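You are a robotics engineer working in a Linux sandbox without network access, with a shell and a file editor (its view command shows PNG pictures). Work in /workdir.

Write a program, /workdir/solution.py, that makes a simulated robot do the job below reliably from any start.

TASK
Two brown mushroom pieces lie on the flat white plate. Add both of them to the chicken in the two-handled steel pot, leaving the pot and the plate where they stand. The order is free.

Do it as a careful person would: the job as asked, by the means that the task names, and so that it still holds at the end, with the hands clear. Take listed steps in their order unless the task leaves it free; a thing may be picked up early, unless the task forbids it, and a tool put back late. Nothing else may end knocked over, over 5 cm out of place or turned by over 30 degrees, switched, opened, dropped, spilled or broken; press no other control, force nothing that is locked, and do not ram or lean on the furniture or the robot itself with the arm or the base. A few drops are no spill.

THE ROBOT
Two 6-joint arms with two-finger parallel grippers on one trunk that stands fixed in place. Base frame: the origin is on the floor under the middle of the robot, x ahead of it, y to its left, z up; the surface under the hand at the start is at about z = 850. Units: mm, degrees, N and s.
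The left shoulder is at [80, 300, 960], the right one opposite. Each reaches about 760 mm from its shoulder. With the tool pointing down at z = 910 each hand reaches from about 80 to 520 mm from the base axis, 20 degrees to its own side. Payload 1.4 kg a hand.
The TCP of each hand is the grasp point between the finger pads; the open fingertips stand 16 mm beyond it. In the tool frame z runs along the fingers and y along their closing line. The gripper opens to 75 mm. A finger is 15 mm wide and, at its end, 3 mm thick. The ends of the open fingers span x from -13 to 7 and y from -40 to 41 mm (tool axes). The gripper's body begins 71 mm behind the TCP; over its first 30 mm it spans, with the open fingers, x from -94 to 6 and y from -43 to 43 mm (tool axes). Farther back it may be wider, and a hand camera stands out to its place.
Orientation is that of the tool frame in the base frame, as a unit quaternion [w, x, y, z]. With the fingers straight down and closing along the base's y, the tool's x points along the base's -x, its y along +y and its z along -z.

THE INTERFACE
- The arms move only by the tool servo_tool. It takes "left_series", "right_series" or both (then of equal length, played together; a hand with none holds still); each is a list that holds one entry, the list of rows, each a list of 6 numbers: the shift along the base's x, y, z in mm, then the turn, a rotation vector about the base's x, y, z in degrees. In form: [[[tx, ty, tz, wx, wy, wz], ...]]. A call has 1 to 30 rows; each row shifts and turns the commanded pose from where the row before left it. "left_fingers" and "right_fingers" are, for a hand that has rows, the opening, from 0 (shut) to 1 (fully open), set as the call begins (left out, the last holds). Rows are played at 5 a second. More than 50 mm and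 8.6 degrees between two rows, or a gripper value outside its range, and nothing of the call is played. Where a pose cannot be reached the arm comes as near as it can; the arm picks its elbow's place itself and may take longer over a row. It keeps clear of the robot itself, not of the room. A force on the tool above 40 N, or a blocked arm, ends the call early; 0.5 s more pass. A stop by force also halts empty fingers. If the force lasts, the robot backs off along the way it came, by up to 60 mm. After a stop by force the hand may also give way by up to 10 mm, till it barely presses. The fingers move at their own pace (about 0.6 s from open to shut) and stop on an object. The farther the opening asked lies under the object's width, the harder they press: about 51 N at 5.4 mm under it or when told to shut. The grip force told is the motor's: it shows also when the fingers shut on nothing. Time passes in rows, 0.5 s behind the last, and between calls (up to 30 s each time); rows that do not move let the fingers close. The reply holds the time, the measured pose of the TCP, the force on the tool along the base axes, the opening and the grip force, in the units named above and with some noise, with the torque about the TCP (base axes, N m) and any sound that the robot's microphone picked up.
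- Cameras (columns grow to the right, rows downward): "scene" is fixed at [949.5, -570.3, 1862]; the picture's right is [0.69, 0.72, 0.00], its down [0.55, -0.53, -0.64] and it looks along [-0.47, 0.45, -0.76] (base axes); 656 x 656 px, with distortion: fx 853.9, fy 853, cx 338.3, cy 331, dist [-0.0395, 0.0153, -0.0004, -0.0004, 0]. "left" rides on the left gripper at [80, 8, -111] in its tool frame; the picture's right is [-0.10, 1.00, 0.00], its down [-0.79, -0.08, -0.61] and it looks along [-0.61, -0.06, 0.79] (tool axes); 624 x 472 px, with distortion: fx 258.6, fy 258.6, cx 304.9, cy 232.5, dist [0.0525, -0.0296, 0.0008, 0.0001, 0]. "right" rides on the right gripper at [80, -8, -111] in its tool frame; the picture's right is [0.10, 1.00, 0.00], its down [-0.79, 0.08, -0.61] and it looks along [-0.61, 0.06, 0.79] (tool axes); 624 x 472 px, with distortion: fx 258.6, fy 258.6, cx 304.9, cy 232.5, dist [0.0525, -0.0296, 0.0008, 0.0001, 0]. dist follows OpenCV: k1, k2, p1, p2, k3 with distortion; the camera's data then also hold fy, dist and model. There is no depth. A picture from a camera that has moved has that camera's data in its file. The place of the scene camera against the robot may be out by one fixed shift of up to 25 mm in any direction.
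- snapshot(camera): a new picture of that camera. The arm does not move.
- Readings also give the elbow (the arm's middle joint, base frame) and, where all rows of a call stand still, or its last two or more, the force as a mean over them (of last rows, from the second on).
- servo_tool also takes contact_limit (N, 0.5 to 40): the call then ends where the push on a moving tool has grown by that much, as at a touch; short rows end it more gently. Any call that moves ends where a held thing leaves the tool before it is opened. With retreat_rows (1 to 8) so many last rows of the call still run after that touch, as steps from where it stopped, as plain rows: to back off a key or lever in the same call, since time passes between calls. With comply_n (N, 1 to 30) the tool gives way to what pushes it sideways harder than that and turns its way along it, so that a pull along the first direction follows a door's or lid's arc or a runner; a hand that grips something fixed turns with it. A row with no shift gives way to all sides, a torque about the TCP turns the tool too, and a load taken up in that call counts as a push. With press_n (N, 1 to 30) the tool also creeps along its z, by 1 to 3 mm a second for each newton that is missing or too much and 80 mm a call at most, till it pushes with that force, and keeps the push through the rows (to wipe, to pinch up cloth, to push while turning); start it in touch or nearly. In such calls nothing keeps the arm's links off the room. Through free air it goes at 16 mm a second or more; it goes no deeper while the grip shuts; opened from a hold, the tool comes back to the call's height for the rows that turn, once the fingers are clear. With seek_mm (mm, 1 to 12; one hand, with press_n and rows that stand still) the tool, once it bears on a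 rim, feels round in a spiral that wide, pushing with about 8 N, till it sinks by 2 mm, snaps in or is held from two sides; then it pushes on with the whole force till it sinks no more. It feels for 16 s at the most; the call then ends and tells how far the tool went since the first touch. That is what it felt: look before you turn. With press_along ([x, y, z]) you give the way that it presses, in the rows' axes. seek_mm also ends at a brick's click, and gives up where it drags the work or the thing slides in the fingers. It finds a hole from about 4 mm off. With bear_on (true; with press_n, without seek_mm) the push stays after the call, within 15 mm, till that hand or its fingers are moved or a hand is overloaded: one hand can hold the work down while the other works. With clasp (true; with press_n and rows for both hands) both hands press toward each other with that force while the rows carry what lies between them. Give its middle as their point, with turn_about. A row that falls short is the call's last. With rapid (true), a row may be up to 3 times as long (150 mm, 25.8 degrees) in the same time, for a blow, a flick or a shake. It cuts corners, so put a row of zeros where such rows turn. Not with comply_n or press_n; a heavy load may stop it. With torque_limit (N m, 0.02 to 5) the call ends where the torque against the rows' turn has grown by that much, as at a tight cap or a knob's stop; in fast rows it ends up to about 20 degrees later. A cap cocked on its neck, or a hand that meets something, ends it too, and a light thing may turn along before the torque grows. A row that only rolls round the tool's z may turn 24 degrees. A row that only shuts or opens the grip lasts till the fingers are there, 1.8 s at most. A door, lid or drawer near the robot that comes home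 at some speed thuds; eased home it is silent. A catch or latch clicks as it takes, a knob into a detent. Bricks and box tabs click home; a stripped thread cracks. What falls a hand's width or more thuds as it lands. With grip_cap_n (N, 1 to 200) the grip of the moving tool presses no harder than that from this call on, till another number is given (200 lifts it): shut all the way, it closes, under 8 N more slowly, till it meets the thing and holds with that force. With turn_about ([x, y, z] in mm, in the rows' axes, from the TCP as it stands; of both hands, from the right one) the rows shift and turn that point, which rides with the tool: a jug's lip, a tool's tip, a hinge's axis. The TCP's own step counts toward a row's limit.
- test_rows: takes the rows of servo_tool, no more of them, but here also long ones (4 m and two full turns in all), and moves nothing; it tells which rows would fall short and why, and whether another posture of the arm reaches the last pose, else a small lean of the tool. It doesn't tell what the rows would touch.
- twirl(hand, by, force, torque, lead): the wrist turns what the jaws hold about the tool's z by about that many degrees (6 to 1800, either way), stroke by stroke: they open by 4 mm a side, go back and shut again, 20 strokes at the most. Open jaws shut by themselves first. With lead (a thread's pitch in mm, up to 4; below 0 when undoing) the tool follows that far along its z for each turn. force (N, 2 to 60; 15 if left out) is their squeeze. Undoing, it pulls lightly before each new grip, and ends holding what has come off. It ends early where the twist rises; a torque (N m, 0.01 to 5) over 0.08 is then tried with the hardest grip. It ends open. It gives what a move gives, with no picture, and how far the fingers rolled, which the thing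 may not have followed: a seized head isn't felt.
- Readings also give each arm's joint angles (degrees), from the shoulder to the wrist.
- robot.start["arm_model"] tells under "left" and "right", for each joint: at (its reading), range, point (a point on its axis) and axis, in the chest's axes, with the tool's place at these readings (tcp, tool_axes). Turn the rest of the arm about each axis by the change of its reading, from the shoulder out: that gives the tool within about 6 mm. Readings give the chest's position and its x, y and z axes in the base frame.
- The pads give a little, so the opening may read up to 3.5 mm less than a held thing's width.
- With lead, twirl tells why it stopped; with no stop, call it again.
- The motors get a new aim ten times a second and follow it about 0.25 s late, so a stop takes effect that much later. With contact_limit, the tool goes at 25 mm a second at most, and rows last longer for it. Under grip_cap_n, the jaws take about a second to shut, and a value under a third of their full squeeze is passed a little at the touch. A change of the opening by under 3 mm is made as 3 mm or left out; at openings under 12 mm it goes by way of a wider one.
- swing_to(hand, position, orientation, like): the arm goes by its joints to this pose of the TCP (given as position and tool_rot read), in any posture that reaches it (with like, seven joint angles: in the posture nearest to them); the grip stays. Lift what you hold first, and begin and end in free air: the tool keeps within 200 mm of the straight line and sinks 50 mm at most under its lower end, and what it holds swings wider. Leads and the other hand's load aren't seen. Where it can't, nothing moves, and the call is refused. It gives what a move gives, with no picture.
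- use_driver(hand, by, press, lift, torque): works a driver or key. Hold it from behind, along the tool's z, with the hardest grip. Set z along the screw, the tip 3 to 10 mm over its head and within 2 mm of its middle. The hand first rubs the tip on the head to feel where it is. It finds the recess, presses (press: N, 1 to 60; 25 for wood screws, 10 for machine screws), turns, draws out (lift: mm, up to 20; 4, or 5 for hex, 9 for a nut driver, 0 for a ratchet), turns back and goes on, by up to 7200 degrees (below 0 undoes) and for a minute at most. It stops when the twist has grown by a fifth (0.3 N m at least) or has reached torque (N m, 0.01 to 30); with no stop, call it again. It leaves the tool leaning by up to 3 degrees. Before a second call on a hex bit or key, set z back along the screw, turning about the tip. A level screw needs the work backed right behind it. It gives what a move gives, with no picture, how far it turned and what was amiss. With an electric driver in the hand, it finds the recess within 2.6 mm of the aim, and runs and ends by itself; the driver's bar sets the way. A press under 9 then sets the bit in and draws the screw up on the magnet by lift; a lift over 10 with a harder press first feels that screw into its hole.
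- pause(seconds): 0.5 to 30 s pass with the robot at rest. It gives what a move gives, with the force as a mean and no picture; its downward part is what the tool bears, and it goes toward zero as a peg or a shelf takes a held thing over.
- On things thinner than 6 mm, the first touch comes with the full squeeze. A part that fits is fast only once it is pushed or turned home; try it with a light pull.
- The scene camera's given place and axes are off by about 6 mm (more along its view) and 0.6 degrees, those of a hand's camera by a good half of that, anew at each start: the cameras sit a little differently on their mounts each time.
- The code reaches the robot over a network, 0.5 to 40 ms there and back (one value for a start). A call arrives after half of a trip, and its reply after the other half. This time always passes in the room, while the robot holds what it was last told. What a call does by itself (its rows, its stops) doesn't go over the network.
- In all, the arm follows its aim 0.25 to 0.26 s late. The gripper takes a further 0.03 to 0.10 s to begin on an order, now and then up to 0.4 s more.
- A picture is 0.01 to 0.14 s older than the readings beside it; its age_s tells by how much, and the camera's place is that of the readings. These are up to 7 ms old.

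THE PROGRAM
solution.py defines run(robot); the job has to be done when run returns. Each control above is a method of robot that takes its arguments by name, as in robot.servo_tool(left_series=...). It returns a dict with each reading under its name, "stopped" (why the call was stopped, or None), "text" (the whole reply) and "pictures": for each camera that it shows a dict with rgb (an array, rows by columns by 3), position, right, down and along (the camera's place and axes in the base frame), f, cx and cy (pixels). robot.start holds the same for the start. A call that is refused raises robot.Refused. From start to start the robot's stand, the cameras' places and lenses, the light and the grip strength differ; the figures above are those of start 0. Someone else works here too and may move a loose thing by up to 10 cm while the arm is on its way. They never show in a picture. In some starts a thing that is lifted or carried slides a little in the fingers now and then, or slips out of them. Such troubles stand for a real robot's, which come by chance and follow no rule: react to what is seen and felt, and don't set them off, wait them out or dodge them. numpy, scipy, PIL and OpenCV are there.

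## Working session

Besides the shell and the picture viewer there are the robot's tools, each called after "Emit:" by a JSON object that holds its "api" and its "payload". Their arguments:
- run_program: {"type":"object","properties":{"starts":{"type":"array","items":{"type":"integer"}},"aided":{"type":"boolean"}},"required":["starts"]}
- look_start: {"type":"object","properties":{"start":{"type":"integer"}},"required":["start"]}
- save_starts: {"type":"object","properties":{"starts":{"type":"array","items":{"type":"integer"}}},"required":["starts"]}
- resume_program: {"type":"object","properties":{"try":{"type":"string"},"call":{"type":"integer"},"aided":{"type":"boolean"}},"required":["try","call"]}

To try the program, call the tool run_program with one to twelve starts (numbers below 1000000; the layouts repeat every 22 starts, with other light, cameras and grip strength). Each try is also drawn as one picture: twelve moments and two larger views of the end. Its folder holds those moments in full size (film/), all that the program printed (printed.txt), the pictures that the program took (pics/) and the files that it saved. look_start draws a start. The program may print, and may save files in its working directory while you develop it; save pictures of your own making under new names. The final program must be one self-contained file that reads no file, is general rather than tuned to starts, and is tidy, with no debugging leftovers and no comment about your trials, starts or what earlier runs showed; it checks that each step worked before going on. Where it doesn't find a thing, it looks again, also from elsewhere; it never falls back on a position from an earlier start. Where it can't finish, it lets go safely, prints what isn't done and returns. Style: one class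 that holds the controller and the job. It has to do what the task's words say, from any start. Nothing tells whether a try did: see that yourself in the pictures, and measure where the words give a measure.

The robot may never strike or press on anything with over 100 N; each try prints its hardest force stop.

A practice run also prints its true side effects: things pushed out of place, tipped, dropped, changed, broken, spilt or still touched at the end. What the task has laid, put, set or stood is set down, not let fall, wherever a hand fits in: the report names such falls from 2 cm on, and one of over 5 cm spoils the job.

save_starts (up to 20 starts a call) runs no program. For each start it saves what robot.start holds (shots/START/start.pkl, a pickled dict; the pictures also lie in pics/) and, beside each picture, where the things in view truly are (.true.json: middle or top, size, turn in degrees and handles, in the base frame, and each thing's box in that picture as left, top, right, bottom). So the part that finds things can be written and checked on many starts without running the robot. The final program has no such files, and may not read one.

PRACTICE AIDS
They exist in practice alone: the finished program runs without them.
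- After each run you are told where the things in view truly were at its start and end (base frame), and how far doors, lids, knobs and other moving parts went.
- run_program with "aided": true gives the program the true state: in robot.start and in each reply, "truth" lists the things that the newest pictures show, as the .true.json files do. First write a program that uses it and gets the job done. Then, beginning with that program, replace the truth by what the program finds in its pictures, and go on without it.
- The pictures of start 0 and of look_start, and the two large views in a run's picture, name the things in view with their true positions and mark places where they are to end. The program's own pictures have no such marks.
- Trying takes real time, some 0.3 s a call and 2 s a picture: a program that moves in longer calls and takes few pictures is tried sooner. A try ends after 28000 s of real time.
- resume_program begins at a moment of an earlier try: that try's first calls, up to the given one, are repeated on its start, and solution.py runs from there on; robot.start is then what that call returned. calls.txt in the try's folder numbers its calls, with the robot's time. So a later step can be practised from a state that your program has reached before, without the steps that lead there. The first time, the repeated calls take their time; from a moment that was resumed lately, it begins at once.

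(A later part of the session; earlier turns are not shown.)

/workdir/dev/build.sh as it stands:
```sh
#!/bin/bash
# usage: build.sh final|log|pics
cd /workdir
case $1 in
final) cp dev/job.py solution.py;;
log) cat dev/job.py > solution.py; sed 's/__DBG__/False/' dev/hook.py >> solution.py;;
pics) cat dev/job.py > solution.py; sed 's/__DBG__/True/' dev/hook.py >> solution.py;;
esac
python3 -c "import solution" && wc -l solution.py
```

```bash
cd /workdir && dev/build.sh pics && cat > dev/digest.sh <<'EOF'
#!/bin/bash
# usage: digest.sh 020
for d in /workdir/runs/$1_*; do echo "== ${d##*/}"; awk '/^(GRASP|SPOT|LOWERED held|STOP|GROWTH|PINCH)/' $d/log.txt | sed 's/  */ /g; s/\[ /[/g; s/ \]/]/g' | awk '/^GRASP/{g="G"$5$6" r"$11; next} /^PINCH/{printf "%s w%s f%s off%s,%s,%s | ", g,$7,$9,$11,$12,$13; next} /^SPOT/{printf "S%s,%s,%s oh%s | ",$5,$6,$7,$12; next} /^LOWERED/{printf "L%s,%s,%s Fz%s f%s | ",$3,$4,$5,$8,$10; next} /^GROWTH/{print "gr"$2; next} {print $0}'; done
EOF
chmod +x dev/digest.sh
```

```text
856 solution.py
```

Emit:
{"api": "run_program", "payload": {"starts": [8,9,10,12,13,15,16,17,18,19]}}

```text
start 8: the program ran to its end; ended at 216 s after 163 calls; force stops 0; side effects: chicken was pushed out of place; picture: runs/020_start8/film.png
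truly, at the start (base frame, mm): mushroom piece middle [471.0, 149.0, 863.0], turned -90.0 degrees; pot top [610.0, -130.0, 854.0], turned -90.0 degrees; mushroom piece middle [468.0, 90.0, 862.0], turned -90.0 degrees; side plate middle [470.0, 120.0, 860.0], turned -90.0 degrees; chicken piece middle [538.0, -167.0, 908.0], turned -98.0 degrees; chicken piece middle [573.0, -193.0, 904.0], turned -151.0 degrees; chicken piece middle [584.0, -191.0, 865.0], turned -24.0 degrees; chicken piece middle [561.0, -141.0, 897.0], turned -84.0 degrees; chicken piece middle [597.0, -161.0, 890.0], turned -140.0 degrees; chicken piece middle [535.0, -94.0, 892.0], turned -123.0 degrees; chicken piece middle [549.0, -104.0, 869.0], turned -114.0 degrees; ginger slice middle [588.0, -128.0, 889.0], turned -93.0 degrees; chicken piece middle [639.0, -200.0, 892.0], turned -156.0 degrees; chicken piece middle [575.0, -104.0, 896.0], turned -60.0 degrees; chicken piece middle [592.0, -114.0, 869.0], turned -128.0 degrees; ginger slice middle [611.0, -138.0, 903.0], turned -1.0 degrees
truly, at the end (base frame, mm): mushroom piece middle [586.0, -88.0, 891.0], turned -67.0 degrees; pot top [610.0, -130.0, 854.0], turned -90.0 degrees; mushroom piece middle [573.0, -96.0, 911.0], turned -47.0 degrees; chicken piece middle [533.0, -96.0, 892.0], turned -127.0 degrees; chicken piece middle [538.0, -167.0, 906.0], turned -94.0 degrees; chicken piece middle [559.0, -141.0, 896.0], turned -80.0 degrees; chicken piece middle [545.0, -104.0, 869.0], turned -113.0 degrees; chicken piece middle [559.0, -73.0, 891.0], turned -127.0 degrees; chicken piece middle [568.0, -104.0, 895.0], turned -75.0 degrees; chicken piece middle [572.0, -193.0, 903.0], turned -151.0 degrees; ginger slice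 middle [590.0, -136.0, 879.0], turned -93.0 degrees; chicken piece middle [596.0, -162.0, 889.0], turned -140.0 degrees; chicken piece middle [586.0, -68.0, 869.0], turned -161.0 degrees; chicken piece middle [600.0, -68.0, 895.0], turned -67.0 degrees; chicken piece middle [592.0, -114.0, 869.0], turned -128.0 degrees; ginger slice middle [610.0, -138.0, 903.0], turned -1.0 degrees
Setback: the piece is no longer where it was
Both mushroom pieces are in the pot.

start 9: the program ran to its end; ended at 295 s after 222 calls; force stops 0; side effects: none; picture: runs/020_start9/film.png
truly, at the start (base frame, mm): mushroom piece middle [421.0, 149.0, 863.0], turned -90.0 degrees; pot top [560.0, -130.0, 854.0], turned -90.0 degrees; mushroom piece middle [418.0, 90.0, 862.0], turned -90.0 degrees; chicken piece middle [488.0, -167.0, 908.0], turned -98.0 degrees; chicken piece middle [523.0, -193.0, 904.0], turned -151.0 degrees; chicken piece middle [534.0, -191.0, 865.0], turned -24.0 degrees; side plate middle [420.0, 120.0, 860.0], turned -90.0 degrees; chicken piece middle [511.0, -141.0, 897.0], turned -84.0 degrees; chicken piece middle [547.0, -161.0, 890.0], turned -140.0 degrees; chicken piece middle [589.0, -200.0, 892.0], turned -156.0 degrees; chicken piece middle [499.0, -104.0, 869.0], turned -114.0 degrees; ginger slice middle [538.0, -128.0, 889.0], turned -93.0 degrees; chicken piece middle [485.0, -94.0, 892.0], turned -123.0 degrees; ginger slice middle [561.0, -138.0, 903.0], turned -1.0 degrees; chicken piece middle [542.0, -114.0, 869.0], turned -128.0 degrees; steel pot middle [560.0, -130.0, 901.0], turned -90.0 degrees
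truly, at the end (base frame, mm): mushroom piece middle [527.0, -94.0, 913.0], turned -148.0 degrees; pot top [560.0, -130.0, 854.0], turned -90.0 degrees; mushroom piece middle [558.0, -161.0, 915.0], turned -83.0 degrees; chicken piece middle [485.0, -94.0, 892.0], turned -124.0 degrees; chicken piece middle [488.0, -167.0, 906.0], turned -95.0 degrees; chicken piece middle [511.0, -141.0, 897.0], turned -83.0 degrees; chicken piece middle [499.0, -104.0, 869.0], turned -114.0 degrees; chicken piece middle [516.0, -76.0, 892.0], turned -133.0 degrees; chicken piece middle [525.0, -103.0, 896.0], turned -60.0 degrees; chicken piece middle [523.0, -193.0, 904.0], turned -151.0 degrees; ginger slice middle [538.0, -128.0, 886.0], turned -95.0 degrees; chicken piece middle [545.0, -68.0, 896.0], turned -68.0 degrees; chicken piece middle [536.0, -70.0, 869.0], turned -162.0 degrees; chicken piece middle [547.0, -161.0, 890.0], turned -141.0 degrees; chicken piece middle [542.0, -114.0, 869.0], turned -128.0 degrees; ginger slice middle [561.0, -138.0, 903.0], turned -1.0 degrees
Setback: the piece is no longer where it was
Setback: the piece is no longer where it was
Setback: the piece has slipped out of the fingers
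Both mushroom pieces are in the pot.

start 10: the program ran to its end; ended at 485 s after 356 calls; force stops 0; side effects: none; picture: runs/020_start10/film.png
truly, at the start (base frame, mm): mushroom piece middle [471.0, 99.0, 863.0], turned -90.0 degrees; mushroom piece middle [468.0, 40.0, 862.0], turned -90.0 degrees; chicken piece middle [538.0, -217.0, 908.0], turned -98.0 degrees; chicken piece middle [551.0, -202.0, 866.0], turned -69.0 degrees; chicken piece middle [573.0, -243.0, 904.0], turned -151.0 degrees; chicken piece middle [561.0, -191.0, 897.0], turned -84.0 degrees; chicken piece middle [535.0, -144.0, 892.0], turned -123.0 degrees; chicken piece middle [549.0, -154.0, 869.0], turned -114.0 degrees; chicken piece middle [597.0, -211.0, 890.0], turned -140.0 degrees; ginger slice middle [588.0, -178.0, 889.0], turned -93.0 degrees; chicken piece middle [575.0, -154.0, 896.0], turned -60.0 degrees; chicken piece middle [592.0, -164.0, 869.0], turned -128.0 degrees; ginger slice middle [611.0, -188.0, 903.0], turned -1.0 degrees; side plate middle [470.0, 70.0, 860.0], turned -90.0 degrees; chicken piece middle [566.0, -126.0, 892.0], turned -133.0 degrees; chicken piece middle [634.0, -241.0, 866.0], turned 20.0 degrees
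truly, at the end (base frame, mm): mushroom piece middle [591.0, -217.0, 920.0], turned -146.0 degrees; mushroom piece middle [586.0, -138.0, 911.0], turned -42.0 degrees; chicken piece middle [535.0, -144.0, 892.0], turned -124.0 degrees; chicken piece middle [538.0, -217.0, 906.0], turned -95.0 degrees; chicken piece middle [561.0, -191.0, 897.0], turned -84.0 degrees; chicken piece middle [549.0, -154.0, 869.0], turned -114.0 degrees; chicken piece middle [566.0, -126.0, 892.0], turned -133.0 degrees; chicken piece middle [551.0, -202.0, 866.0], turned -69.0 degrees; chicken piece middle [575.0, -153.0, 895.0], turned -61.0 degrees; side plate middle [455.0, 26.0, 860.0], turned -104.0 degrees; chicken piece middle [573.0, -243.0, 903.0], turned -151.0 degrees; ginger slice middle [588.0, -178.0, 888.0], turned -94.0 degrees; chicken piece middle [595.0, -118.0, 896.0], turned -68.0 degrees; chicken piece middle [585.0, -120.0, 869.0], turned -162.0 degrees; chicken piece middle [592.0, -164.0, 869.0], turned -128.0 degrees; chicken piece middle [597.0, -212.0, 890.0], turned -140.0 degrees
Setback: the pictures of the pot's rim disagree
Setback: the pictures of the pot's rim disagree
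Setback: the pictures of the pot's rim disagree
Setback: the piece is no longer where it was
Setback: the piece is no longer where it was
Setback: the piece is no longer where it was
Setback: the piece is no longer where it was
Setback: the piece has slipped out of the fingers
Setback: the hand does not get to its place
Both mushroom pieces are in the pot.

start 12: the program ran to its end; ended at 293 s after 224 calls; force stops 0; side effects: none; picture: runs/020_start12/film.png
truly, at the start (base frame, mm): mushroom piece middle [421.0, 149.0, 863.0], turned -90.0 degrees; pot top [560.0, -130.0, 854.0], turned -90.0 degrees; mushroom piece middle [418.0, 90.0, 862.0], turned -90.0 degrees; chicken piece middle [488.0, -167.0, 908.0], turned -98.0 degrees; chicken piece middle [523.0, -193.0, 904.0], turned -151.0 degrees; chicken piece middle [534.0, -191.0, 865.0], turned -24.0 degrees; side plate middle [420.0, 120.0, 860.0], turned -90.0 degrees; chicken piece middle [511.0, -141.0, 897.0], turned -84.0 degrees; chicken piece middle [547.0, -161.0, 890.0], turned -140.0 degrees; chicken piece middle [589.0, -200.0, 892.0], turned -156.0 degrees; chicken piece middle [499.0, -104.0, 869.0], turned -114.0 degrees; ginger slice middle [538.0, -128.0, 889.0], turned -93.0 degrees; chicken piece middle [485.0, -94.0, 892.0], turned -123.0 degrees; ginger slice middle [561.0, -138.0, 903.0], turned -1.0 degrees; chicken piece middle [542.0, -114.0, 869.0], turned -128.0 degrees; steel pot middle [560.0, -130.0, 901.0], turned -90.0 degrees
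truly, at the end (base frame, mm): mushroom piece middle [524.0, -92.0, 912.0], turned -140.0 degrees; pot top [560.0, -130.0, 854.0], turned -90.0 degrees; mushroom piece middle [547.0, -159.0, 914.0], turned -159.0 degrees; chicken piece middle [485.0, -94.0, 892.0], turned -123.0 degrees; chicken piece middle [488.0, -167.0, 907.0], turned -95.0 degrees; chicken piece middle [511.0, -141.0, 897.0], turned -84.0 degrees; chicken piece middle [499.0, -104.0, 869.0], turned -114.0 degrees; chicken piece middle [516.0, -76.0, 892.0], turned -133.0 degrees; chicken piece middle [525.0, -104.0, 896.0], turned -60.0 degrees; chicken piece middle [523.0, -193.0, 904.0], turned -151.0 degrees; ginger slice middle [538.0, -128.0, 889.0], turned -94.0 degrees; chicken piece middle [545.0, -68.0, 896.0], turned -69.0 degrees; chicken piece middle [536.0, -70.0, 869.0], turned -162.0 degrees; chicken piece middle [547.0, -161.0, 890.0], turned -140.0 degrees; chicken piece middle [542.0, -114.0, 869.0], turned -128.0 degrees; ginger slice middle [561.0, -138.0, 903.0], turned -1.0 degrees
Setback: the piece is no longer where it was
Both mushroom pieces are in the pot.

start 13: the program ran to its end; ended at 210 s after 154 calls; force stops 0; side effects: none; picture: runs/020_start13/film.png
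truly, at the start (base frame, mm): mushroom piece middle [471.0, 99.0, 863.0], turned -90.0 degrees; mushroom piece middle [468.0, 40.0, 862.0], turned -90.0 degrees; chicken piece middle [575.0, -154.0, 896.0], turned -60.0 degrees; ginger slice middle [611.0, -188.0, 903.0], turned -1.0 degrees; side plate middle [470.0, 70.0, 860.0], turned -90.0 degrees; chicken piece middle [566.0, -126.0, 892.0], turned -133.0 degrees; chicken piece middle [639.0, -250.0, 892.0], turned -156.0 degrees; steel pot middle [610.0, -180.0, 901.0], turned -90.0 degrees; chicken piece middle [625.0, -170.0, 897.0], turned -18.0 degrees; chicken piece middle [595.0, -118.0, 896.0], turned -69.0 degrees; chicken piece middle [615.0, -133.0, 910.0], turned -97.0 degrees; chicken piece middle [669.0, -227.0, 879.0], turned -75.0 degrees; chicken piece middle [673.0, -207.0, 866.0], turned 64.0 degrees; right ring key middle [662.0, 430.0, 856.0], slid to -0.0 (shut 0.0, open 2.0); chicken piece middle [667.0, -182.0, 895.0], turned -37.0 degrees; chicken piece middle [636.0, -121.0, 874.0], turned 156.0 degrees
truly, at the end (base frame, mm): mushroom piece middle [580.0, -143.0, 913.0], turned -141.0 degrees; mushroom piece middle [603.0, -211.0, 914.0], turned -161.0 degrees; chicken piece middle [535.0, -144.0, 892.0], turned -123.0 degrees; chicken piece middle [538.0, -217.0, 906.0], turned -95.0 degrees; chicken piece middle [549.0, -154.0, 869.0], turned -114.0 degrees; chicken piece middle [561.0, -191.0, 897.0], turned -83.0 degrees; chicken piece middle [566.0, -126.0, 892.0], turned -133.0 degrees; chicken piece middle [575.0, -154.0, 896.0], turned -60.0 degrees; chicken piece middle [573.0, -243.0, 904.0], turned -151.0 degrees; ginger slice middle [588.0, -178.0, 888.0],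 turned -94.0 degrees; chicken piece middle [595.0, -118.0, 896.0], turned -69.0 degrees; chicken piece middle [592.0, -164.0, 869.0], turned -128.0 degrees; chicken piece middle [597.0, -211.0, 890.0], turned -142.0 degrees; chicken piece middle [615.0, -133.0, 910.0], turned -97.0 degrees; ginger slice middle [611.0, -188.0, 902.0], turned -2.0 degrees; steel pot middle [610.0, -180.0, 901.0], turned -90.0 degrees
truly, parts that move: right ring key slides from 0 (shut) to 2 (open) mm: -0 at the start, -0 to -0 on the way, -0 at the end; hob plus key slides from 0 (shut) to 2 (open) mm: -0 at the start, -0 to -0 on the way, -0 at the end
Both mushroom pieces are in the pot.

start 15: the program ran to its end; ended at 222 s after 163 calls; force stops 0; side effects: none; picture: runs/020_start15/film.png
truly, at the start (base frame, mm): mushroom piece middle [471.0, 99.0, 863.0], turned -90.0 degrees; mushroom piece middle [468.0, 40.0, 862.0], turned -90.0 degrees; chicken piece middle [538.0, -217.0, 908.0], turned -98.0 degrees; chicken piece middle [551.0, -202.0, 866.0], turned -69.0 degrees; chicken piece middle [573.0, -243.0, 904.0], turned -151.0 degrees; chicken piece middle [561.0, -191.0, 897.0], turned -84.0 degrees; chicken piece middle [584.0, -241.0, 865.0], turned -24.0 degrees; chicken piece middle [535.0, -144.0, 892.0], turned -123.0 degrees; chicken piece middle [549.0, -154.0, 869.0], turned -114.0 degrees; chicken piece middle [597.0, -211.0, 890.0], turned -140.0 degrees; ginger slice middle [588.0, -178.0, 889.0], turned -93.0 degrees; chicken piece middle [575.0, -154.0, 896.0], turned -60.0 degrees; chicken piece middle [592.0, -164.0, 869.0], turned -128.0 degrees; ginger slice middle [611.0, -188.0, 903.0], turned -1.0 degrees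; chicken piece middle [566.0, -126.0, 892.0], turned -133.0 degrees; steel pot middle [610.0, -180.0, 901.0], turned -90.0 degrees
truly, at the end (base frame, mm): mushroom piece middle [576.0, -142.0, 911.0], turned -133.0 degrees; mushroom piece middle [602.0, -209.0, 914.0], turned -171.0 degrees; chicken piece middle [535.0, -144.0, 892.0], turned -124.0 degrees; chicken piece middle [538.0, -217.0, 906.0], turned -95.0 degrees; chicken piece middle [549.0, -154.0, 869.0], turned -114.0 degrees; chicken piece middle [561.0, -191.0, 897.0], turned -83.0 degrees; chicken piece middle [566.0, -126.0, 892.0], turned -133.0 degrees; chicken piece middle [551.0, -202.0, 866.0], turned -69.0 degrees; chicken piece middle [575.0, -153.0, 895.0], turned -60.0 degrees; chicken piece middle [573.0, -243.0, 904.0], turned -151.0 degrees; ginger slice middle [588.0, -178.0, 888.0], turned -96.0 degrees; chicken piece middle [595.0, -118.0, 896.0], turned -68.0 degrees; chicken piece middle [586.0, -120.0, 869.0], turned -162.0 degrees; chicken piece middle [592.0, -164.0, 869.0], turned -128.0 degrees; chicken piece middle [597.0, -211.0, 890.0], turned -140.0 degrees; ginger slice middle [611.0, -188.0, 903.0], turned -1.0 degrees
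Setback: the piece is no longer where it was
Setback: the arm was stopped: stopped in row 1 (right hand): the held thing left the tool; the commanded pose is now the measured one
Both mushroom pieces are in the pot.

start 16: the program ran to its end; ended at 223 s after 161 calls; force stops 0; side effects: none; picture: runs/020_start16/film.png
truly, at the start (base frame, mm): mushroom piece middle [471.0, 149.0, 863.0], turned -90.0 degrees; pot top [610.0, -130.0, 854.0], turned -90.0 degrees; mushroom piece middle [468.0, 90.0, 862.0], turned -90.0 degrees; chicken piece middle [538.0, -167.0, 908.0], turned -98.0 degrees; side plate middle [470.0, 120.0, 860.0], turned -90.0 degrees; chicken piece middle [573.0, -193.0, 904.0], turned -151.0 degrees; chicken piece middle [561.0, -141.0, 897.0], turned -84.0 degrees; chicken piece middle [597.0, -161.0, 890.0], turned -140.0 degrees; chicken piece middle [535.0, -94.0, 892.0], turned -123.0 degrees; chicken piece middle [549.0, -104.0, 869.0], turned -114.0 degrees; ginger slice middle [588.0, -128.0, 889.0], turned -93.0 degrees; chicken piece middle [575.0, -104.0, 896.0], turned -60.0 degrees; ginger slice middle [611.0, -138.0, 903.0], turned -1.0 degrees; chicken piece middle [592.0, -114.0, 869.0], turned -128.0 degrees; steel pot middle [610.0, -130.0, 901.0], turned -90.0 degrees; chicken piece middle [624.0, -140.0, 869.0], turned 51.0 degrees
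truly, at the end (base frame, mm): mushroom piece middle [576.0, -91.0, 912.0], turned -133.0 degrees; pot top [610.0, -130.0, 854.0], turned -90.0 degrees; mushroom piece middle [605.0, -162.0, 914.0], turned -166.0 degrees; chicken piece middle [538.0, -167.0, 905.0], turned -95.0 degrees; chicken piece middle [535.0, -94.0, 892.0], turned -124.0 degrees; chicken piece middle [561.0, -141.0, 897.0], turned -83.0 degrees; chicken piece middle [549.0, -104.0, 869.0], turned -114.0 degrees; chicken piece middle [565.0, -76.0, 892.0], turned -133.0 degrees; chicken piece middle [575.0, -102.0, 896.0], turned -60.0 degrees; chicken piece middle [573.0, -193.0, 904.0], turned -151.0 degrees; ginger slice middle [592.0, -137.0, 878.0], turned -97.0 degrees; chicken piece middle [595.0, -69.0, 896.0], turned -68.0 degrees; chicken piece middle [597.0, -162.0, 890.0], turned -143.0 degrees; chicken piece middle [586.0, -70.0, 869.0], turned -162.0 degrees; chicken piece middle [592.0, -113.0, 869.0], turned -128.0 degrees; ginger slice middle [610.0, -139.0, 903.0], turned -7.0 degrees
Setback: the piece is no longer where it was
Both mushroom pieces are in the pot.

start 17: the program ran to its end; ended at 220 s after 160 calls; force stops 0; side effects: none; picture: runs/020_start17/film.png
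truly, at the start (base frame, mm): mushroom piece middle [471.0, 149.0, 863.0], turned -90.0 degrees; mushroom piece middle [468.0, 90.0, 862.0], turned -90.0 degrees; chicken piece middle [538.0, -167.0, 908.0], turned -98.0 degrees; side plate middle [470.0, 120.0, 860.0], turned -90.0 degrees; chicken piece middle [573.0, -193.0, 904.0], turned -151.0 degrees; chicken piece middle [561.0, -141.0, 897.0], turned -84.0 degrees; chicken piece middle [597.0, -161.0, 890.0], turned -140.0 degrees; chicken piece middle [535.0, -94.0, 892.0], turned -123.0 degrees; chicken piece middle [549.0, -104.0, 869.0], turned -114.0 degrees; ginger slice middle [588.0, -128.0, 889.0], turned -93.0 degrees; chicken piece middle [639.0, -200.0, 892.0], turned -156.0 degrees; chicken piece middle [634.0, -191.0, 866.0], turned 20.0 degrees; chicken piece middle [575.0, -104.0, 896.0], turned -60.0 degrees; chicken piece middle [592.0, -114.0, 869.0], turned -128.0 degrees; ginger slice middle [611.0, -138.0, 903.0], turned -1.0 degrees; steel pot middle [610.0, -130.0, 901.0], turned -90.0 degrees
truly, at the end (base frame, mm): mushroom piece middle [574.0, -91.0, 911.0], turned -147.0 degrees; mushroom piece middle [601.0, -159.0, 915.0], turned -77.0 degrees; chicken piece middle [535.0, -94.0, 892.0], turned -124.0 degrees; chicken piece middle [538.0, -167.0, 906.0], turned -95.0 degrees; chicken piece middle [561.0, -141.0, 897.0], turned -83.0 degrees; chicken piece middle [549.0, -104.0, 869.0], turned -114.0 degrees; chicken piece middle [566.0, -76.0, 892.0], turned -133.0 degrees; chicken piece middle [575.0, -103.0, 895.0], turned -60.0 degrees; chicken piece middle [573.0, -193.0, 903.0], turned -151.0 degrees; ginger slice middle [588.0, -128.0, 888.0], turned -94.0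 degrees; chicken piece middle [595.0, -68.0, 896.0], turned -68.0 degrees; chicken piece middle [597.0, -162.0, 890.0], turned -141.0 degrees; chicken piece middle [592.0, -114.0, 869.0], turned -128.0 degrees; ginger slice middle [611.0, -138.0, 903.0], turned 0.0 degrees; steel pot middle [610.0, -130.0, 901.0], turned -90.0 degrees; chicken piece middle [615.0, -83.0, 910.0], turned -97.0 degrees
truly, parts that move: right ring key slides from 0 (shut) to 2 (open) mm: -0 at the start, -0 to -0 on the way, -0 at the end; hob plus key slides from 0 (shut) to 2 (open) mm: -0 at the start, -0 to -0 on the way, -0 at the end; left food cupboard door turns from 0 (shut) to 108 (open) degrees: 0 at the start, 0 to 0 on the way, 0 at the end
Setback: the piece is no longer where it was
Both mushroom pieces are in the pot.

start 18: the program ran to its end; ended at 206 s after 153 calls; force stops 0; side effects: none; picture: runs/020_start18/film.png
truly, at the start (base frame, mm): mushroom piece middle [471.0, 149.0, 863.0], turned -90.0 degrees; mushroom piece middle [468.0, 90.0, 862.0], turned -90.0 degrees; side plate middle [470.0, 120.0, 860.0], turned -90.0 degrees; chicken piece middle [538.0, -167.0, 908.0], turned -98.0 degrees; chicken piece middle [573.0, -193.0, 904.0], turned -151.0 degrees; chicken piece middle [561.0, -141.0, 897.0], turned -84.0 degrees; chicken piece middle [597.0, -161.0, 890.0], turned -140.0 degrees; chicken piece middle [535.0, -94.0, 892.0], turned -123.0 degrees; chicken piece middle [549.0, -104.0, 869.0], turned -114.0 degrees; ginger slice middle [588.0, -128.0, 889.0], turned -93.0 degrees; chicken piece middle [575.0, -104.0, 896.0], turned -60.0 degrees; ginger slice middle [611.0, -138.0, 903.0], turned -1.0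 degrees; chicken piece middle [592.0, -114.0, 869.0], turned -128.0 degrees; steel pot middle [610.0, -130.0, 901.0], turned -90.0 degrees; chicken piece middle [624.0, -140.0, 869.0], turned 51.0 degrees; chicken piece middle [566.0, -76.0, 892.0], turned -133.0 degrees
truly, at the end (base frame, mm): mushroom piece middle [579.0, -96.0, 913.0], turned -154.0 degrees; mushroom piece middle [602.0, -161.0, 914.0], turned -164.0 degrees; chicken piece middle [535.0, -94.0, 892.0], turned -124.0 degrees; chicken piece middle [538.0, -167.0, 906.0], turned -95.0 degrees; chicken piece middle [561.0, -141.0, 897.0], turned -83.0 degrees; chicken piece middle [549.0, -104.0, 869.0], turned -114.0 degrees; chicken piece middle [565.0, -76.0, 892.0], turned -133.0 degrees; chicken piece middle [575.0, -103.0, 895.0], turned -60.0 degrees; chicken piece middle [573.0, -193.0, 903.0], turned -151.0 degrees; ginger slice middle [591.0, -135.0, 879.0], turned -92.0 degrees; chicken piece middle [595.0, -68.0, 896.0], turned -69.0 degrees; chicken piece middle [597.0, -162.0, 890.0], turned -141.0 degrees; chicken piece middle [592.0, -114.0, 869.0], turned -128.0 degrees; ginger slice middle [610.0, -138.0, 902.0], turned -2.0 degrees; chicken piece middle [615.0, -83.0, 910.0], turned -97.0 degrees; steel pot middle [610.0, -130.0, 901.0], turned -90.0 degrees
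Both mushroom pieces are in the pot.

start 19: the program ran to its end; ended at 252 s after 182 calls; force stops 0; side effects: none; picture: runs/020_start19/film.png
truly, at the start (base frame, mm): mushroom piece middle [471.0, 149.0, 863.0], turned -90.0 degrees; mushroom piece middle [468.0, 90.0, 862.0], turned -90.0 degrees; side plate middle [470.0, 120.0, 860.0], turned -90.0 degrees; chicken piece middle [573.0, -193.0, 904.0], turned -151.0 degrees; chicken piece middle [561.0, -141.0, 897.0], turned -84.0 degrees; chicken piece middle [597.0, -161.0, 890.0], turned -140.0 degrees; chicken piece middle [535.0, -94.0, 892.0], turned -123.0 degrees; chicken piece middle [549.0, -104.0, 869.0], turned -114.0 degrees; ginger slice middle [588.0, -128.0, 889.0], turned -93.0 degrees; chicken piece middle [639.0, -200.0, 892.0], turned -156.0 degrees; chicken piece middle [575.0, -104.0, 896.0], turned -60.0 degrees; ginger slice middle [611.0, -138.0, 903.0], turned -1.0 degrees; steel pot middle [610.0, -130.0, 901.0], turned -90.0 degrees; chicken piece middle [566.0, -76.0, 892.0], turned -133.0 degrees; chicken piece middle [640.0, -155.0, 880.0], turned -133.0 degrees; chicken piece middle [625.0, -120.0, 897.0], turned -18.0 degrees
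truly, at the end (base frame, mm): mushroom piece middle [590.0, -162.0, 915.0], turned -169.0 degrees; mushroom piece middle [579.0, -93.0, 911.0], turned -131.0 degrees; chicken piece middle [534.0, -95.0, 891.0], turned -126.0 degrees; chicken piece middle [538.0, -167.0, 906.0], turned -95.0 degrees; chicken piece middle [561.0, -141.0, 897.0], turned -84.0 degrees; chicken piece middle [549.0, -104.0, 869.0], turned -114.0 degrees; chicken piece middle [563.0, -75.0, 891.0], turned -133.0 degrees; chicken piece middle [575.0, -103.0, 895.0], turned -61.0 degrees; chicken piece middle [573.0, -193.0, 904.0], turned -151.0 degrees; ginger slice middle [591.0, -135.0, 879.0], turned -89.0 degrees; chicken piece middle [593.0, -69.0, 896.0], turned -67.0 degrees; chicken piece middle [597.0, -162.0, 890.0], turned -140.0 degrees; chicken piece middle [592.0, -114.0, 869.0], turned -128.0 degrees; ginger slice middle [611.0, -138.0, 903.0], turned -1.0 degrees; steel pot middle [610.0, -130.0, 901.0], turned -90.0 degrees; chicken piece middle [615.0, -83.0, 908.0], turned -96.0 degrees
truly, parts that move: right ring key slides from 0 (shut) to 2 (open) mm: -0 at the start, -0 to -0 on the way, -0 at the end; hob plus key slides from 0 (shut) to 2 (open) mm: -0 at the start, -0 to -0 on the way, -0 at the end; left food cupboard door turns from 0 (shut) to 108 (open) degrees: 0 at the start, 0 to 0 on the way, 0 at the end
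Setback: the piece is no longer where it was
Both mushroom pieces are in the pot.
```

```bash
cd /workdir; dev/digest.sh 020
```

```text
== 020_start10
G[85.34. r0.2 w12.7 f3.5 off[-0.1,5.,9.7] | S[-10.5,-32.4,-28.5] oh12.7 | L[1.6,0.,0.5] Fz1.1] f1.7 | gr18.8
G[80.26. r0.7 w36.9 f2.1 off[-4.,-0.2,6.3] | STOP RuntimeError('the piece has slipped out of the fingers') | None
G[50.30. r0.8 w31.9 f1.5 off[2.4,6.2,7.4] | S[-33.4,40.,-34.3] oh10.4 | L[2.3,1.,-0.3] Fz2.8] f1.7 | gr18.8
== 020_start12
G[85.34. r0.3 w15.1 f1.6 off[0.3,5.8,4.] | S[-29.8,42.2,-34.8] oh7.0 | L[0.6,0.1,-3.8] Fz1.] f1.0 | gr13.5
G[80.26. r1.1 w25.7 f3.3 off[-2.7,4.,1.9] | S[-10.4,-30.6,-35.8] oh4.9 | L[0.2,0.6,-1.6] Fz1.7] f2.7 | gr15.8
== 020_start13
G[80.34. r0.2 w13.9 f2.5 off[-0.6,0.7,0.2] | S[-32.,36.6,-40.1] oh3.2 | L[0.1,-2.2,0.6] Fz0.1] f2.7 | gr12.0
G[80.22. r1.1 w24.8 f3.7 off[-1.3,2.2,0.6] | S[-10.5,-30.4,-36.5] oh3.6 | L[-0.3,-0.2,-1.7] Fz-3.4] f3.6 | gr18.8
== 020_start15
G[80.30. r0.1 w14.0 f4.9 off[-1.5,3.6,3.] | STOP RuntimeError('the arm was stopped: stopped in row 1 (right hand): the held thing left the tool; the commanded pose is now the measured one') | stopped in row 1 (right hand): the held thing left the tool; the commanded pose is now the measured one
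S[-33.6,38.1,-36.8] oh6.0 | L[0.3,-1.8,-2.] Fz0.5] f5.9 | gr12.0
G[85.18. r1.0 w25.0 f2.2 off[0.6,2.8,1.4] | S[-8.5,-28.4,-37.] oh4.4 | L[0.8,-4.3,-7.9] Fz2.9] f1.7 | gr18.8
== 020_start16
G[80.38. r0.1 w14.1 f5.5 off[1.,4.7,2.5] | S[-33.8,38.2,-37.5] oh5.5 | L[2.4,0.7,-2.9] Fz2.6] f5.3 | gr14.2
G[75.30. r1.1 w24.4 f3.3 off[1.,3.5,1.1] | S[-10.4,-32.6,-36.3] oh4.1 | L[4.6,0.2,-3.8] Fz3.] f2.8 | gr21.0
== 020_start17
G[80.42. r0.2 w15.1 f2.3 off[4.6,3.7,2.7] | S[-29.9,42.4,-39.1] oh5.7 | L[0.7,-2.,-0.2] Fz0.2] f2.0 | gr12.0
G[5.30. r1.3 w27.6 f4.2 off[2.5,2.4,1.5] | S[-10.4,-30.6,-36.3] oh4.5 | L[2.7,1.6,-2.9] Fz1.8] f4.0 | gr18.0
== 020_start18
G[75.38. r0.1 w14.2 f5.4 off[2.1,-0.8,2.] | S[-30.3,35.1,-38.2] oh5.0 | L[0.3,-1.6,-3.4] Fz2.1] f5.3 | gr12.0
G[75.30. r1.7 w23.8 f4.3 off[0.3,4.3,0.6] | S[-10.4,-32.6,-35.2] oh3.6 | L[1.1,0.1,-4.4] Fz2.7] f4.7 | gr20.2
== 020_start19
G[80.38. r0.2 w14.0 f4.3 off[0.5,7.8,6.4] | S[-10.4,-32.6,-30.3] oh9.4 | L[0.,0.,-0.8] Fz0.8] f4.3 | gr12.8
G[80.26. r1.3 w24.8 f2.5 off[-0.3,5.1,2.7] | S[-31.8,40.2,-38.1] oh5.7 | L[0.5,0.1,-3.5] Fz2.1] f2.5 | gr14.2
== 020_start8
G[80.42. r0.2 w14.6 f2.4 off[0.,2.5,-2.3] | S[-31.9,40.4,-44.3] oh0.7 | L[4.5,2.,-0.] Fz3.6] f1.8 | gr6.8
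G[5.30. r0.7 w31.3 f1.8 off[-0.3,2.4,-4.3] | S[-33.4,32.,-40.1] oh0.0 | L[1.8,0.7,-4.3] Fz2.2] f1.9 | gr15.8
== 020_start9
G[85.30. r0.2 w15.4 f1.8 off[-2.6,1.1,6.1] | S[-32.3,34.9,-32.2] oh9.1 | L[1.3,-1.4,1.2] Fz1.6] f1.4 | gr12.0
G[80.26. r1.5 w35.3 f1.4 off[-3.4,3.9,2.9] | STOP RuntimeError('the piece has slipped out of the fingers') | None
G[5.30. r0.7 w30.4 f1.8 off[0.2,3.2,0.3] | S[-8.4,-30.6,-38.3] oh3.3 | L[1.7,0.2,-0.8] Fz0.5] f1.9 | gr24.0
```

```bash
cd /workdir && grep -v fingers runs/020_start10/log.txt | sed 's/  */ /g' | cut -c1-140 | awk '/look|locate|GRASP|POT|LOWERED|PINCH/' | head -90
```

```text
 look 0 err [0. 0. 0.] [0. 0. 0.] [array([466.7, 37.2])]
 look 1 err [-0.1 0.6 0.3] [ 1.1 0.3 -3.1] [array([ 572.7, -170.3]), array([499.8, 47.5]), array([502.2, 109.1])]
 look 2 err [-0.2 0.7 0.2] [ 1.9 -0. -2.8] [array([496.3, 53.4]), array([499.1, 118.4])]
 look 3 err [ 0. 0.7 -0.1] [ 2.3 0.5 -3.9] [array([496.7, 60.4]), array([500.3, 126.4])]
 look 4 err [0.7 1.8 2. ] [ 1.8 2.2 -3. ] []
 look 5 err [-0.2 2.6 0.6] [ 2.9 2.1 -3.8] []
 look 6 err [2.3 2. 1.7] [ 3.7 2. -5. ] []
 look 7 err [ 3.2 -0.4 2.7] [ 3.7 1.5 -5.5] [array([506.1, 74.2]), array([512. , 143.9])]
 look 8 err [-1.9 -1.5 -0.5] [ 3.8 2.5 -5. ] [array([ 561.4, -166.2]), array([502.6, 72.7]), array([508.2, 141.9])]
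 look 9 err [-2. -1.7 -1.6] [ 3.6 2.1 -5.1] [array([498.5, 72.7]), array([504.1, 141.7])]
 look 10 err [-1.6 -3.1 -1.5] [ 4. 1.9 -4.9] [array([493.3, 69.9]), array([498.1, 136.8])]
 look 11 err [-1.7 1.9 -0.4] [ 3.4 2.2 -5.1] []
 look 12 err [-0.7 4. -0.1] [ 3.4 2.3 -5.1] []
 look 13 err [1. 1.7 0.9] [ 2.8 2. -5.9] []
 look 14 err [3.4 0.2 2.7] [ 2.8 1.4 -6.2] [array([506.9, 65.9]), array([512.7, 131.8])]
 look 15 err [-2.1 -0.1 -0.4] [ 3.1 2.1 -5.8] [array([ 561.8, -166.7]), array([504.8, 67.6]), array([511. , 134.5])]
 look 16 err [-4.3 -1.7 -3.3] [ 3.1 2. -5.5] [array([501. , 66.8]), array([507. , 133.7])]
 look 17 err [-2.3 -2.8 -2.3] [ 2.8 1.5 -5.8] [array([501.4, 62.6])]
 look 18 err [-2. -0.3 -1. ] [ 2.4 1.7 -5.4] []
 look 19 err [-1.2 2.1 0. ] [ 2.8 2. -5.1] []
 look 20 err [-0.7 2.3 -0.3] [ 2. 1.7 -5.8] []
 look 21 err [3.5 0.1 2.4] [ 2.2 0.9 -6.2] [array([506.1, 59.6]), array([511.4, 123.7])]
 look 22 err [-3. 1. -0.8] [ 2.5 1.7 -5.7] [array([ 563.2, -169.1]), array([505.4, 60.9]), array([511.3, 126. ])]
 look 23 err [-4.6 -1.7 -3. ] [ 2.6 1.4 -5.6] [array([502.3, 60.3]), array([508.4, 125.9])]
 look 24 err [-3.8 -3.9 -3.1] [ 2.4 1.4 -5.6] [array([501.2, 58.6]), array([506.5, 123.5])]
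 look 25 err [0.5 2.2 0.6] [ 2. 2.2 -5.5] []
 look 26 err [-0.7 5. -0.5] [ 2.3 2.4 -5.3] []
 look 27 err [-1.9 1.6 -0.6] [ 2. 2.6 -5.8] []
 look 28 err [ 1.1 -0.5 1. ] [ 0.7 2.4 -5.8] [array([489.6, 63. ]), array([494.6, 127.9])]
 locate [502.7 63.6 856.3] 501 26 37
 locate [509.1 132. 854. ] 300 16 32
GRASP [509.1 132. 854. ] [75. 42. 0.] area 300 risk 0.5 [-1.1 -8.5 -4. ]
 look 29 err [ 2.3 -1.2 0.6] [-0.5 3.4 -6.6] [array([479.2, 63.6]), array([486.6, 131. ])]
 look 30 err [ 2.3 -0.4 1.8] [-0.3 2.3 -6.3] [array([489.8, 60.1]), array([494.9, 124.3])]
 locate [489.8 60.1 863. ] 702 27 37
 locate [486.7 118.5 869.8] 296 16 33
GRASP [486.7 118.5 869.8] [80. 34. -0.] area 296 risk 0.1 [-0.1 -2.5 -4. ]
 look 31 err [ 3.7 -2. 0.8] [-0.8 3.5 -5. ] [array([489.3, 56.9]), array([494.3, 123.1])]
 look 32 err [ 3.2 -1.5 2.2] [-0.1 2.7 -4.5] [array([484.9, 62.1]), array([487.7, 126.7])]
 locate [489.8 64. 855.8] 657 26 37
 locate [493.7 131.5 856. ] 374 16 32
GRASP [493.7 131.5 856. ] [80. 38. 0.] area 374 risk 0.2 [-0.2 -2.5 -4. ]
 look 33 err [ 5.1 -1.9 1.6] [-0.9 3.8 -5.1] [array([480.1, 61.4]), array([485.2, 128.2])]
 look 34 err [ 3.1 -1.1 2.2] [-0.2 2.9 -4.3] [array([486. , 62.2]), array([488.4, 126.1])]
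 locate [481.1 59.4 866.1] 573 26 37
 locate [485.4 123.8 865.8] 326 16 33
GRASP [485.4 123.8 865.8] [80. 34. -0.] area 326 risk 0.2 [-0.1 -2.5 -4. ]
 look 35 err [ 4.1 -2.3 1.8] [-1.1 3.8 -5.2] [array([481. , 59.9]), array([485.9, 125.3])]
 locate [485.4 122.8 865.7] 318 14 27
GRASP [485.4 122.8 865.7] [80. 34. -0.] area 318 risk 0.2 [-0.1 -2.5 -4. ]
 look 36 err [ 6.9 -2.7 2.4] [-0.7 4.5 -4.2] [array([476.1, 63.9]), array([480. , 132.7])]
 look 37 err [ 1.1 -0.6 3.4] [-0. 3.5 -3.1] [array([480. , 64.8]), array([481.1, 128.8])]
 locate [476.3 62.4 865.7] 587 26 37
 locate [479.1 127.3 866.3] 343 15 33
GRASP [479.1 127.3 866.3] [85. 34. -0.] area 343 risk 0.2 [-0.2 -2.5 -4. ]
 look 38 err [ 0.2 -0.9 2.6] [-0.4 5.6 -3.2] [array([478.3, 62. ]), array([481.3, 129.9])]
 locate [479.6 129.1 864.8] 343 14 28
GRASP [479.6 129.1 864.8] [85. 34. -0.] area 343 risk 0.2 [-0.2 -2.5 -4. ]
 look 39 err [ 6.4 -2.8 2.3] [ 0.2 6. -3.2] [array([473.7, 65.8]), array([476.4, 137.6])]
 locate [477.3 131.2 866.2] 336 14 28
 look 40 err [ 7.4 -2.6 2.5] [-0.1 5.7 -3.2] [array([474.5, 64.4]), array([477.8, 137.7])]
 locate [477.5 130.8 866.5] 336 15 28
LOWERED open [ 1.2 -0.6 9.8] [5. 1.8 8.8] 34.1 0.3
PINCH breadth 12.1 risk 0.2 w 12.7 f 3.5 off [-0.1 5. 9.7]
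POT [ 618.7 -175.5 960.3] 98.9 unseen 0.36
SPOT [ 608.2 -207.9 931.8] [-10.5 -32.4 -28.5] [10. 34. -0.] overhang 12.7 w 12.7
 look 41 err [ 0.9 -0.9 0. ] [ 4.1 6.3 -2.6] []
 look 42 err [ 0.1 -1.3 0.5] [ 4.2 5.9 -2.8] []
LOWERED held [1.6 0. 0.5] [1.9 0. 1.1] 12.7 1.7
 look 43 err [-0.1 -2.5 0.4] [ 4.2 5.9 -2.9] []
 look 44 err [-2.3 -6.4 1.2] [ 3.5 5.4 -3.5] [array([ 550.1, -153.2]), array([474.7, 76.4])]
 look 45 err [-1. -5.2 -0.9] [ 3.2 4.6 -3.8] [array([ 534.7, -164.8]), array([476.9, 73.4])]
 look 46 err [ 2.5 -8.8 -3. ] [ 3.4 4.4 -4.2] [array([479.7, 73.2])]
 look 47 err [-5.4 0.3 2. ] [ 3.1 4.7 -3.9] [array([477.9, 74.2])]
 look 48 err [-3.7 2.6 1.1] [ 3.6 4. -4.1] []
 look 49 err [-5.9 -0.1 0.8] [ 3. 3.8 -4.6] [array([480.8, 70.6])]
POT [ 624.6 -171.3 947.9] 105.0 unseen 0.36
POT [ 622.4 -172.1 949.3] 103.8 unseen 0.39
 look 50 err [-1.9 -0.5 3.6] [ 2. 4.1 -4.4] [array([479. , 72.8])]
 locate [482.8 76. 857.8] 573 26 36
GRASP [482.8 76. 857.8] [75. 30. -0.] area 573 risk 0.9 [ 1.1 -6. -4. ]
 look 51 err [ 0.2 -1.1 2.6] [ 1.7 5.5 -4.7] [array([477. , 73.1])]
 locate [480.8 74.2 860.3] 626 24 33
GRASP [480.8 74.2 860.3] [80. 26. -0.] area 626 risk 0.7 [ 2.4 -4. -4. ]
 look 52 err [ 4.4 -2. 3. ] [ 1.6 5.5 -4.9] [array([476.5, 73.3])]
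 locate [479.2 72.4 862.6] 608 25 34
 look 53 err [ 5.6 -0.6 3.2] [ 1.2 5.2 -4.9] [array([476.3, 74.2])]
 locate [477.6 68.5 866.5] 583 25 34
LOWERED open [ 1.2 -2. 7.3] [6.9 3. 8.8] 53.0 0.2
PINCH breadth 30.6 risk 0.8 w 36.9 f 2.1 off [-4. -0.2 6.3]
```

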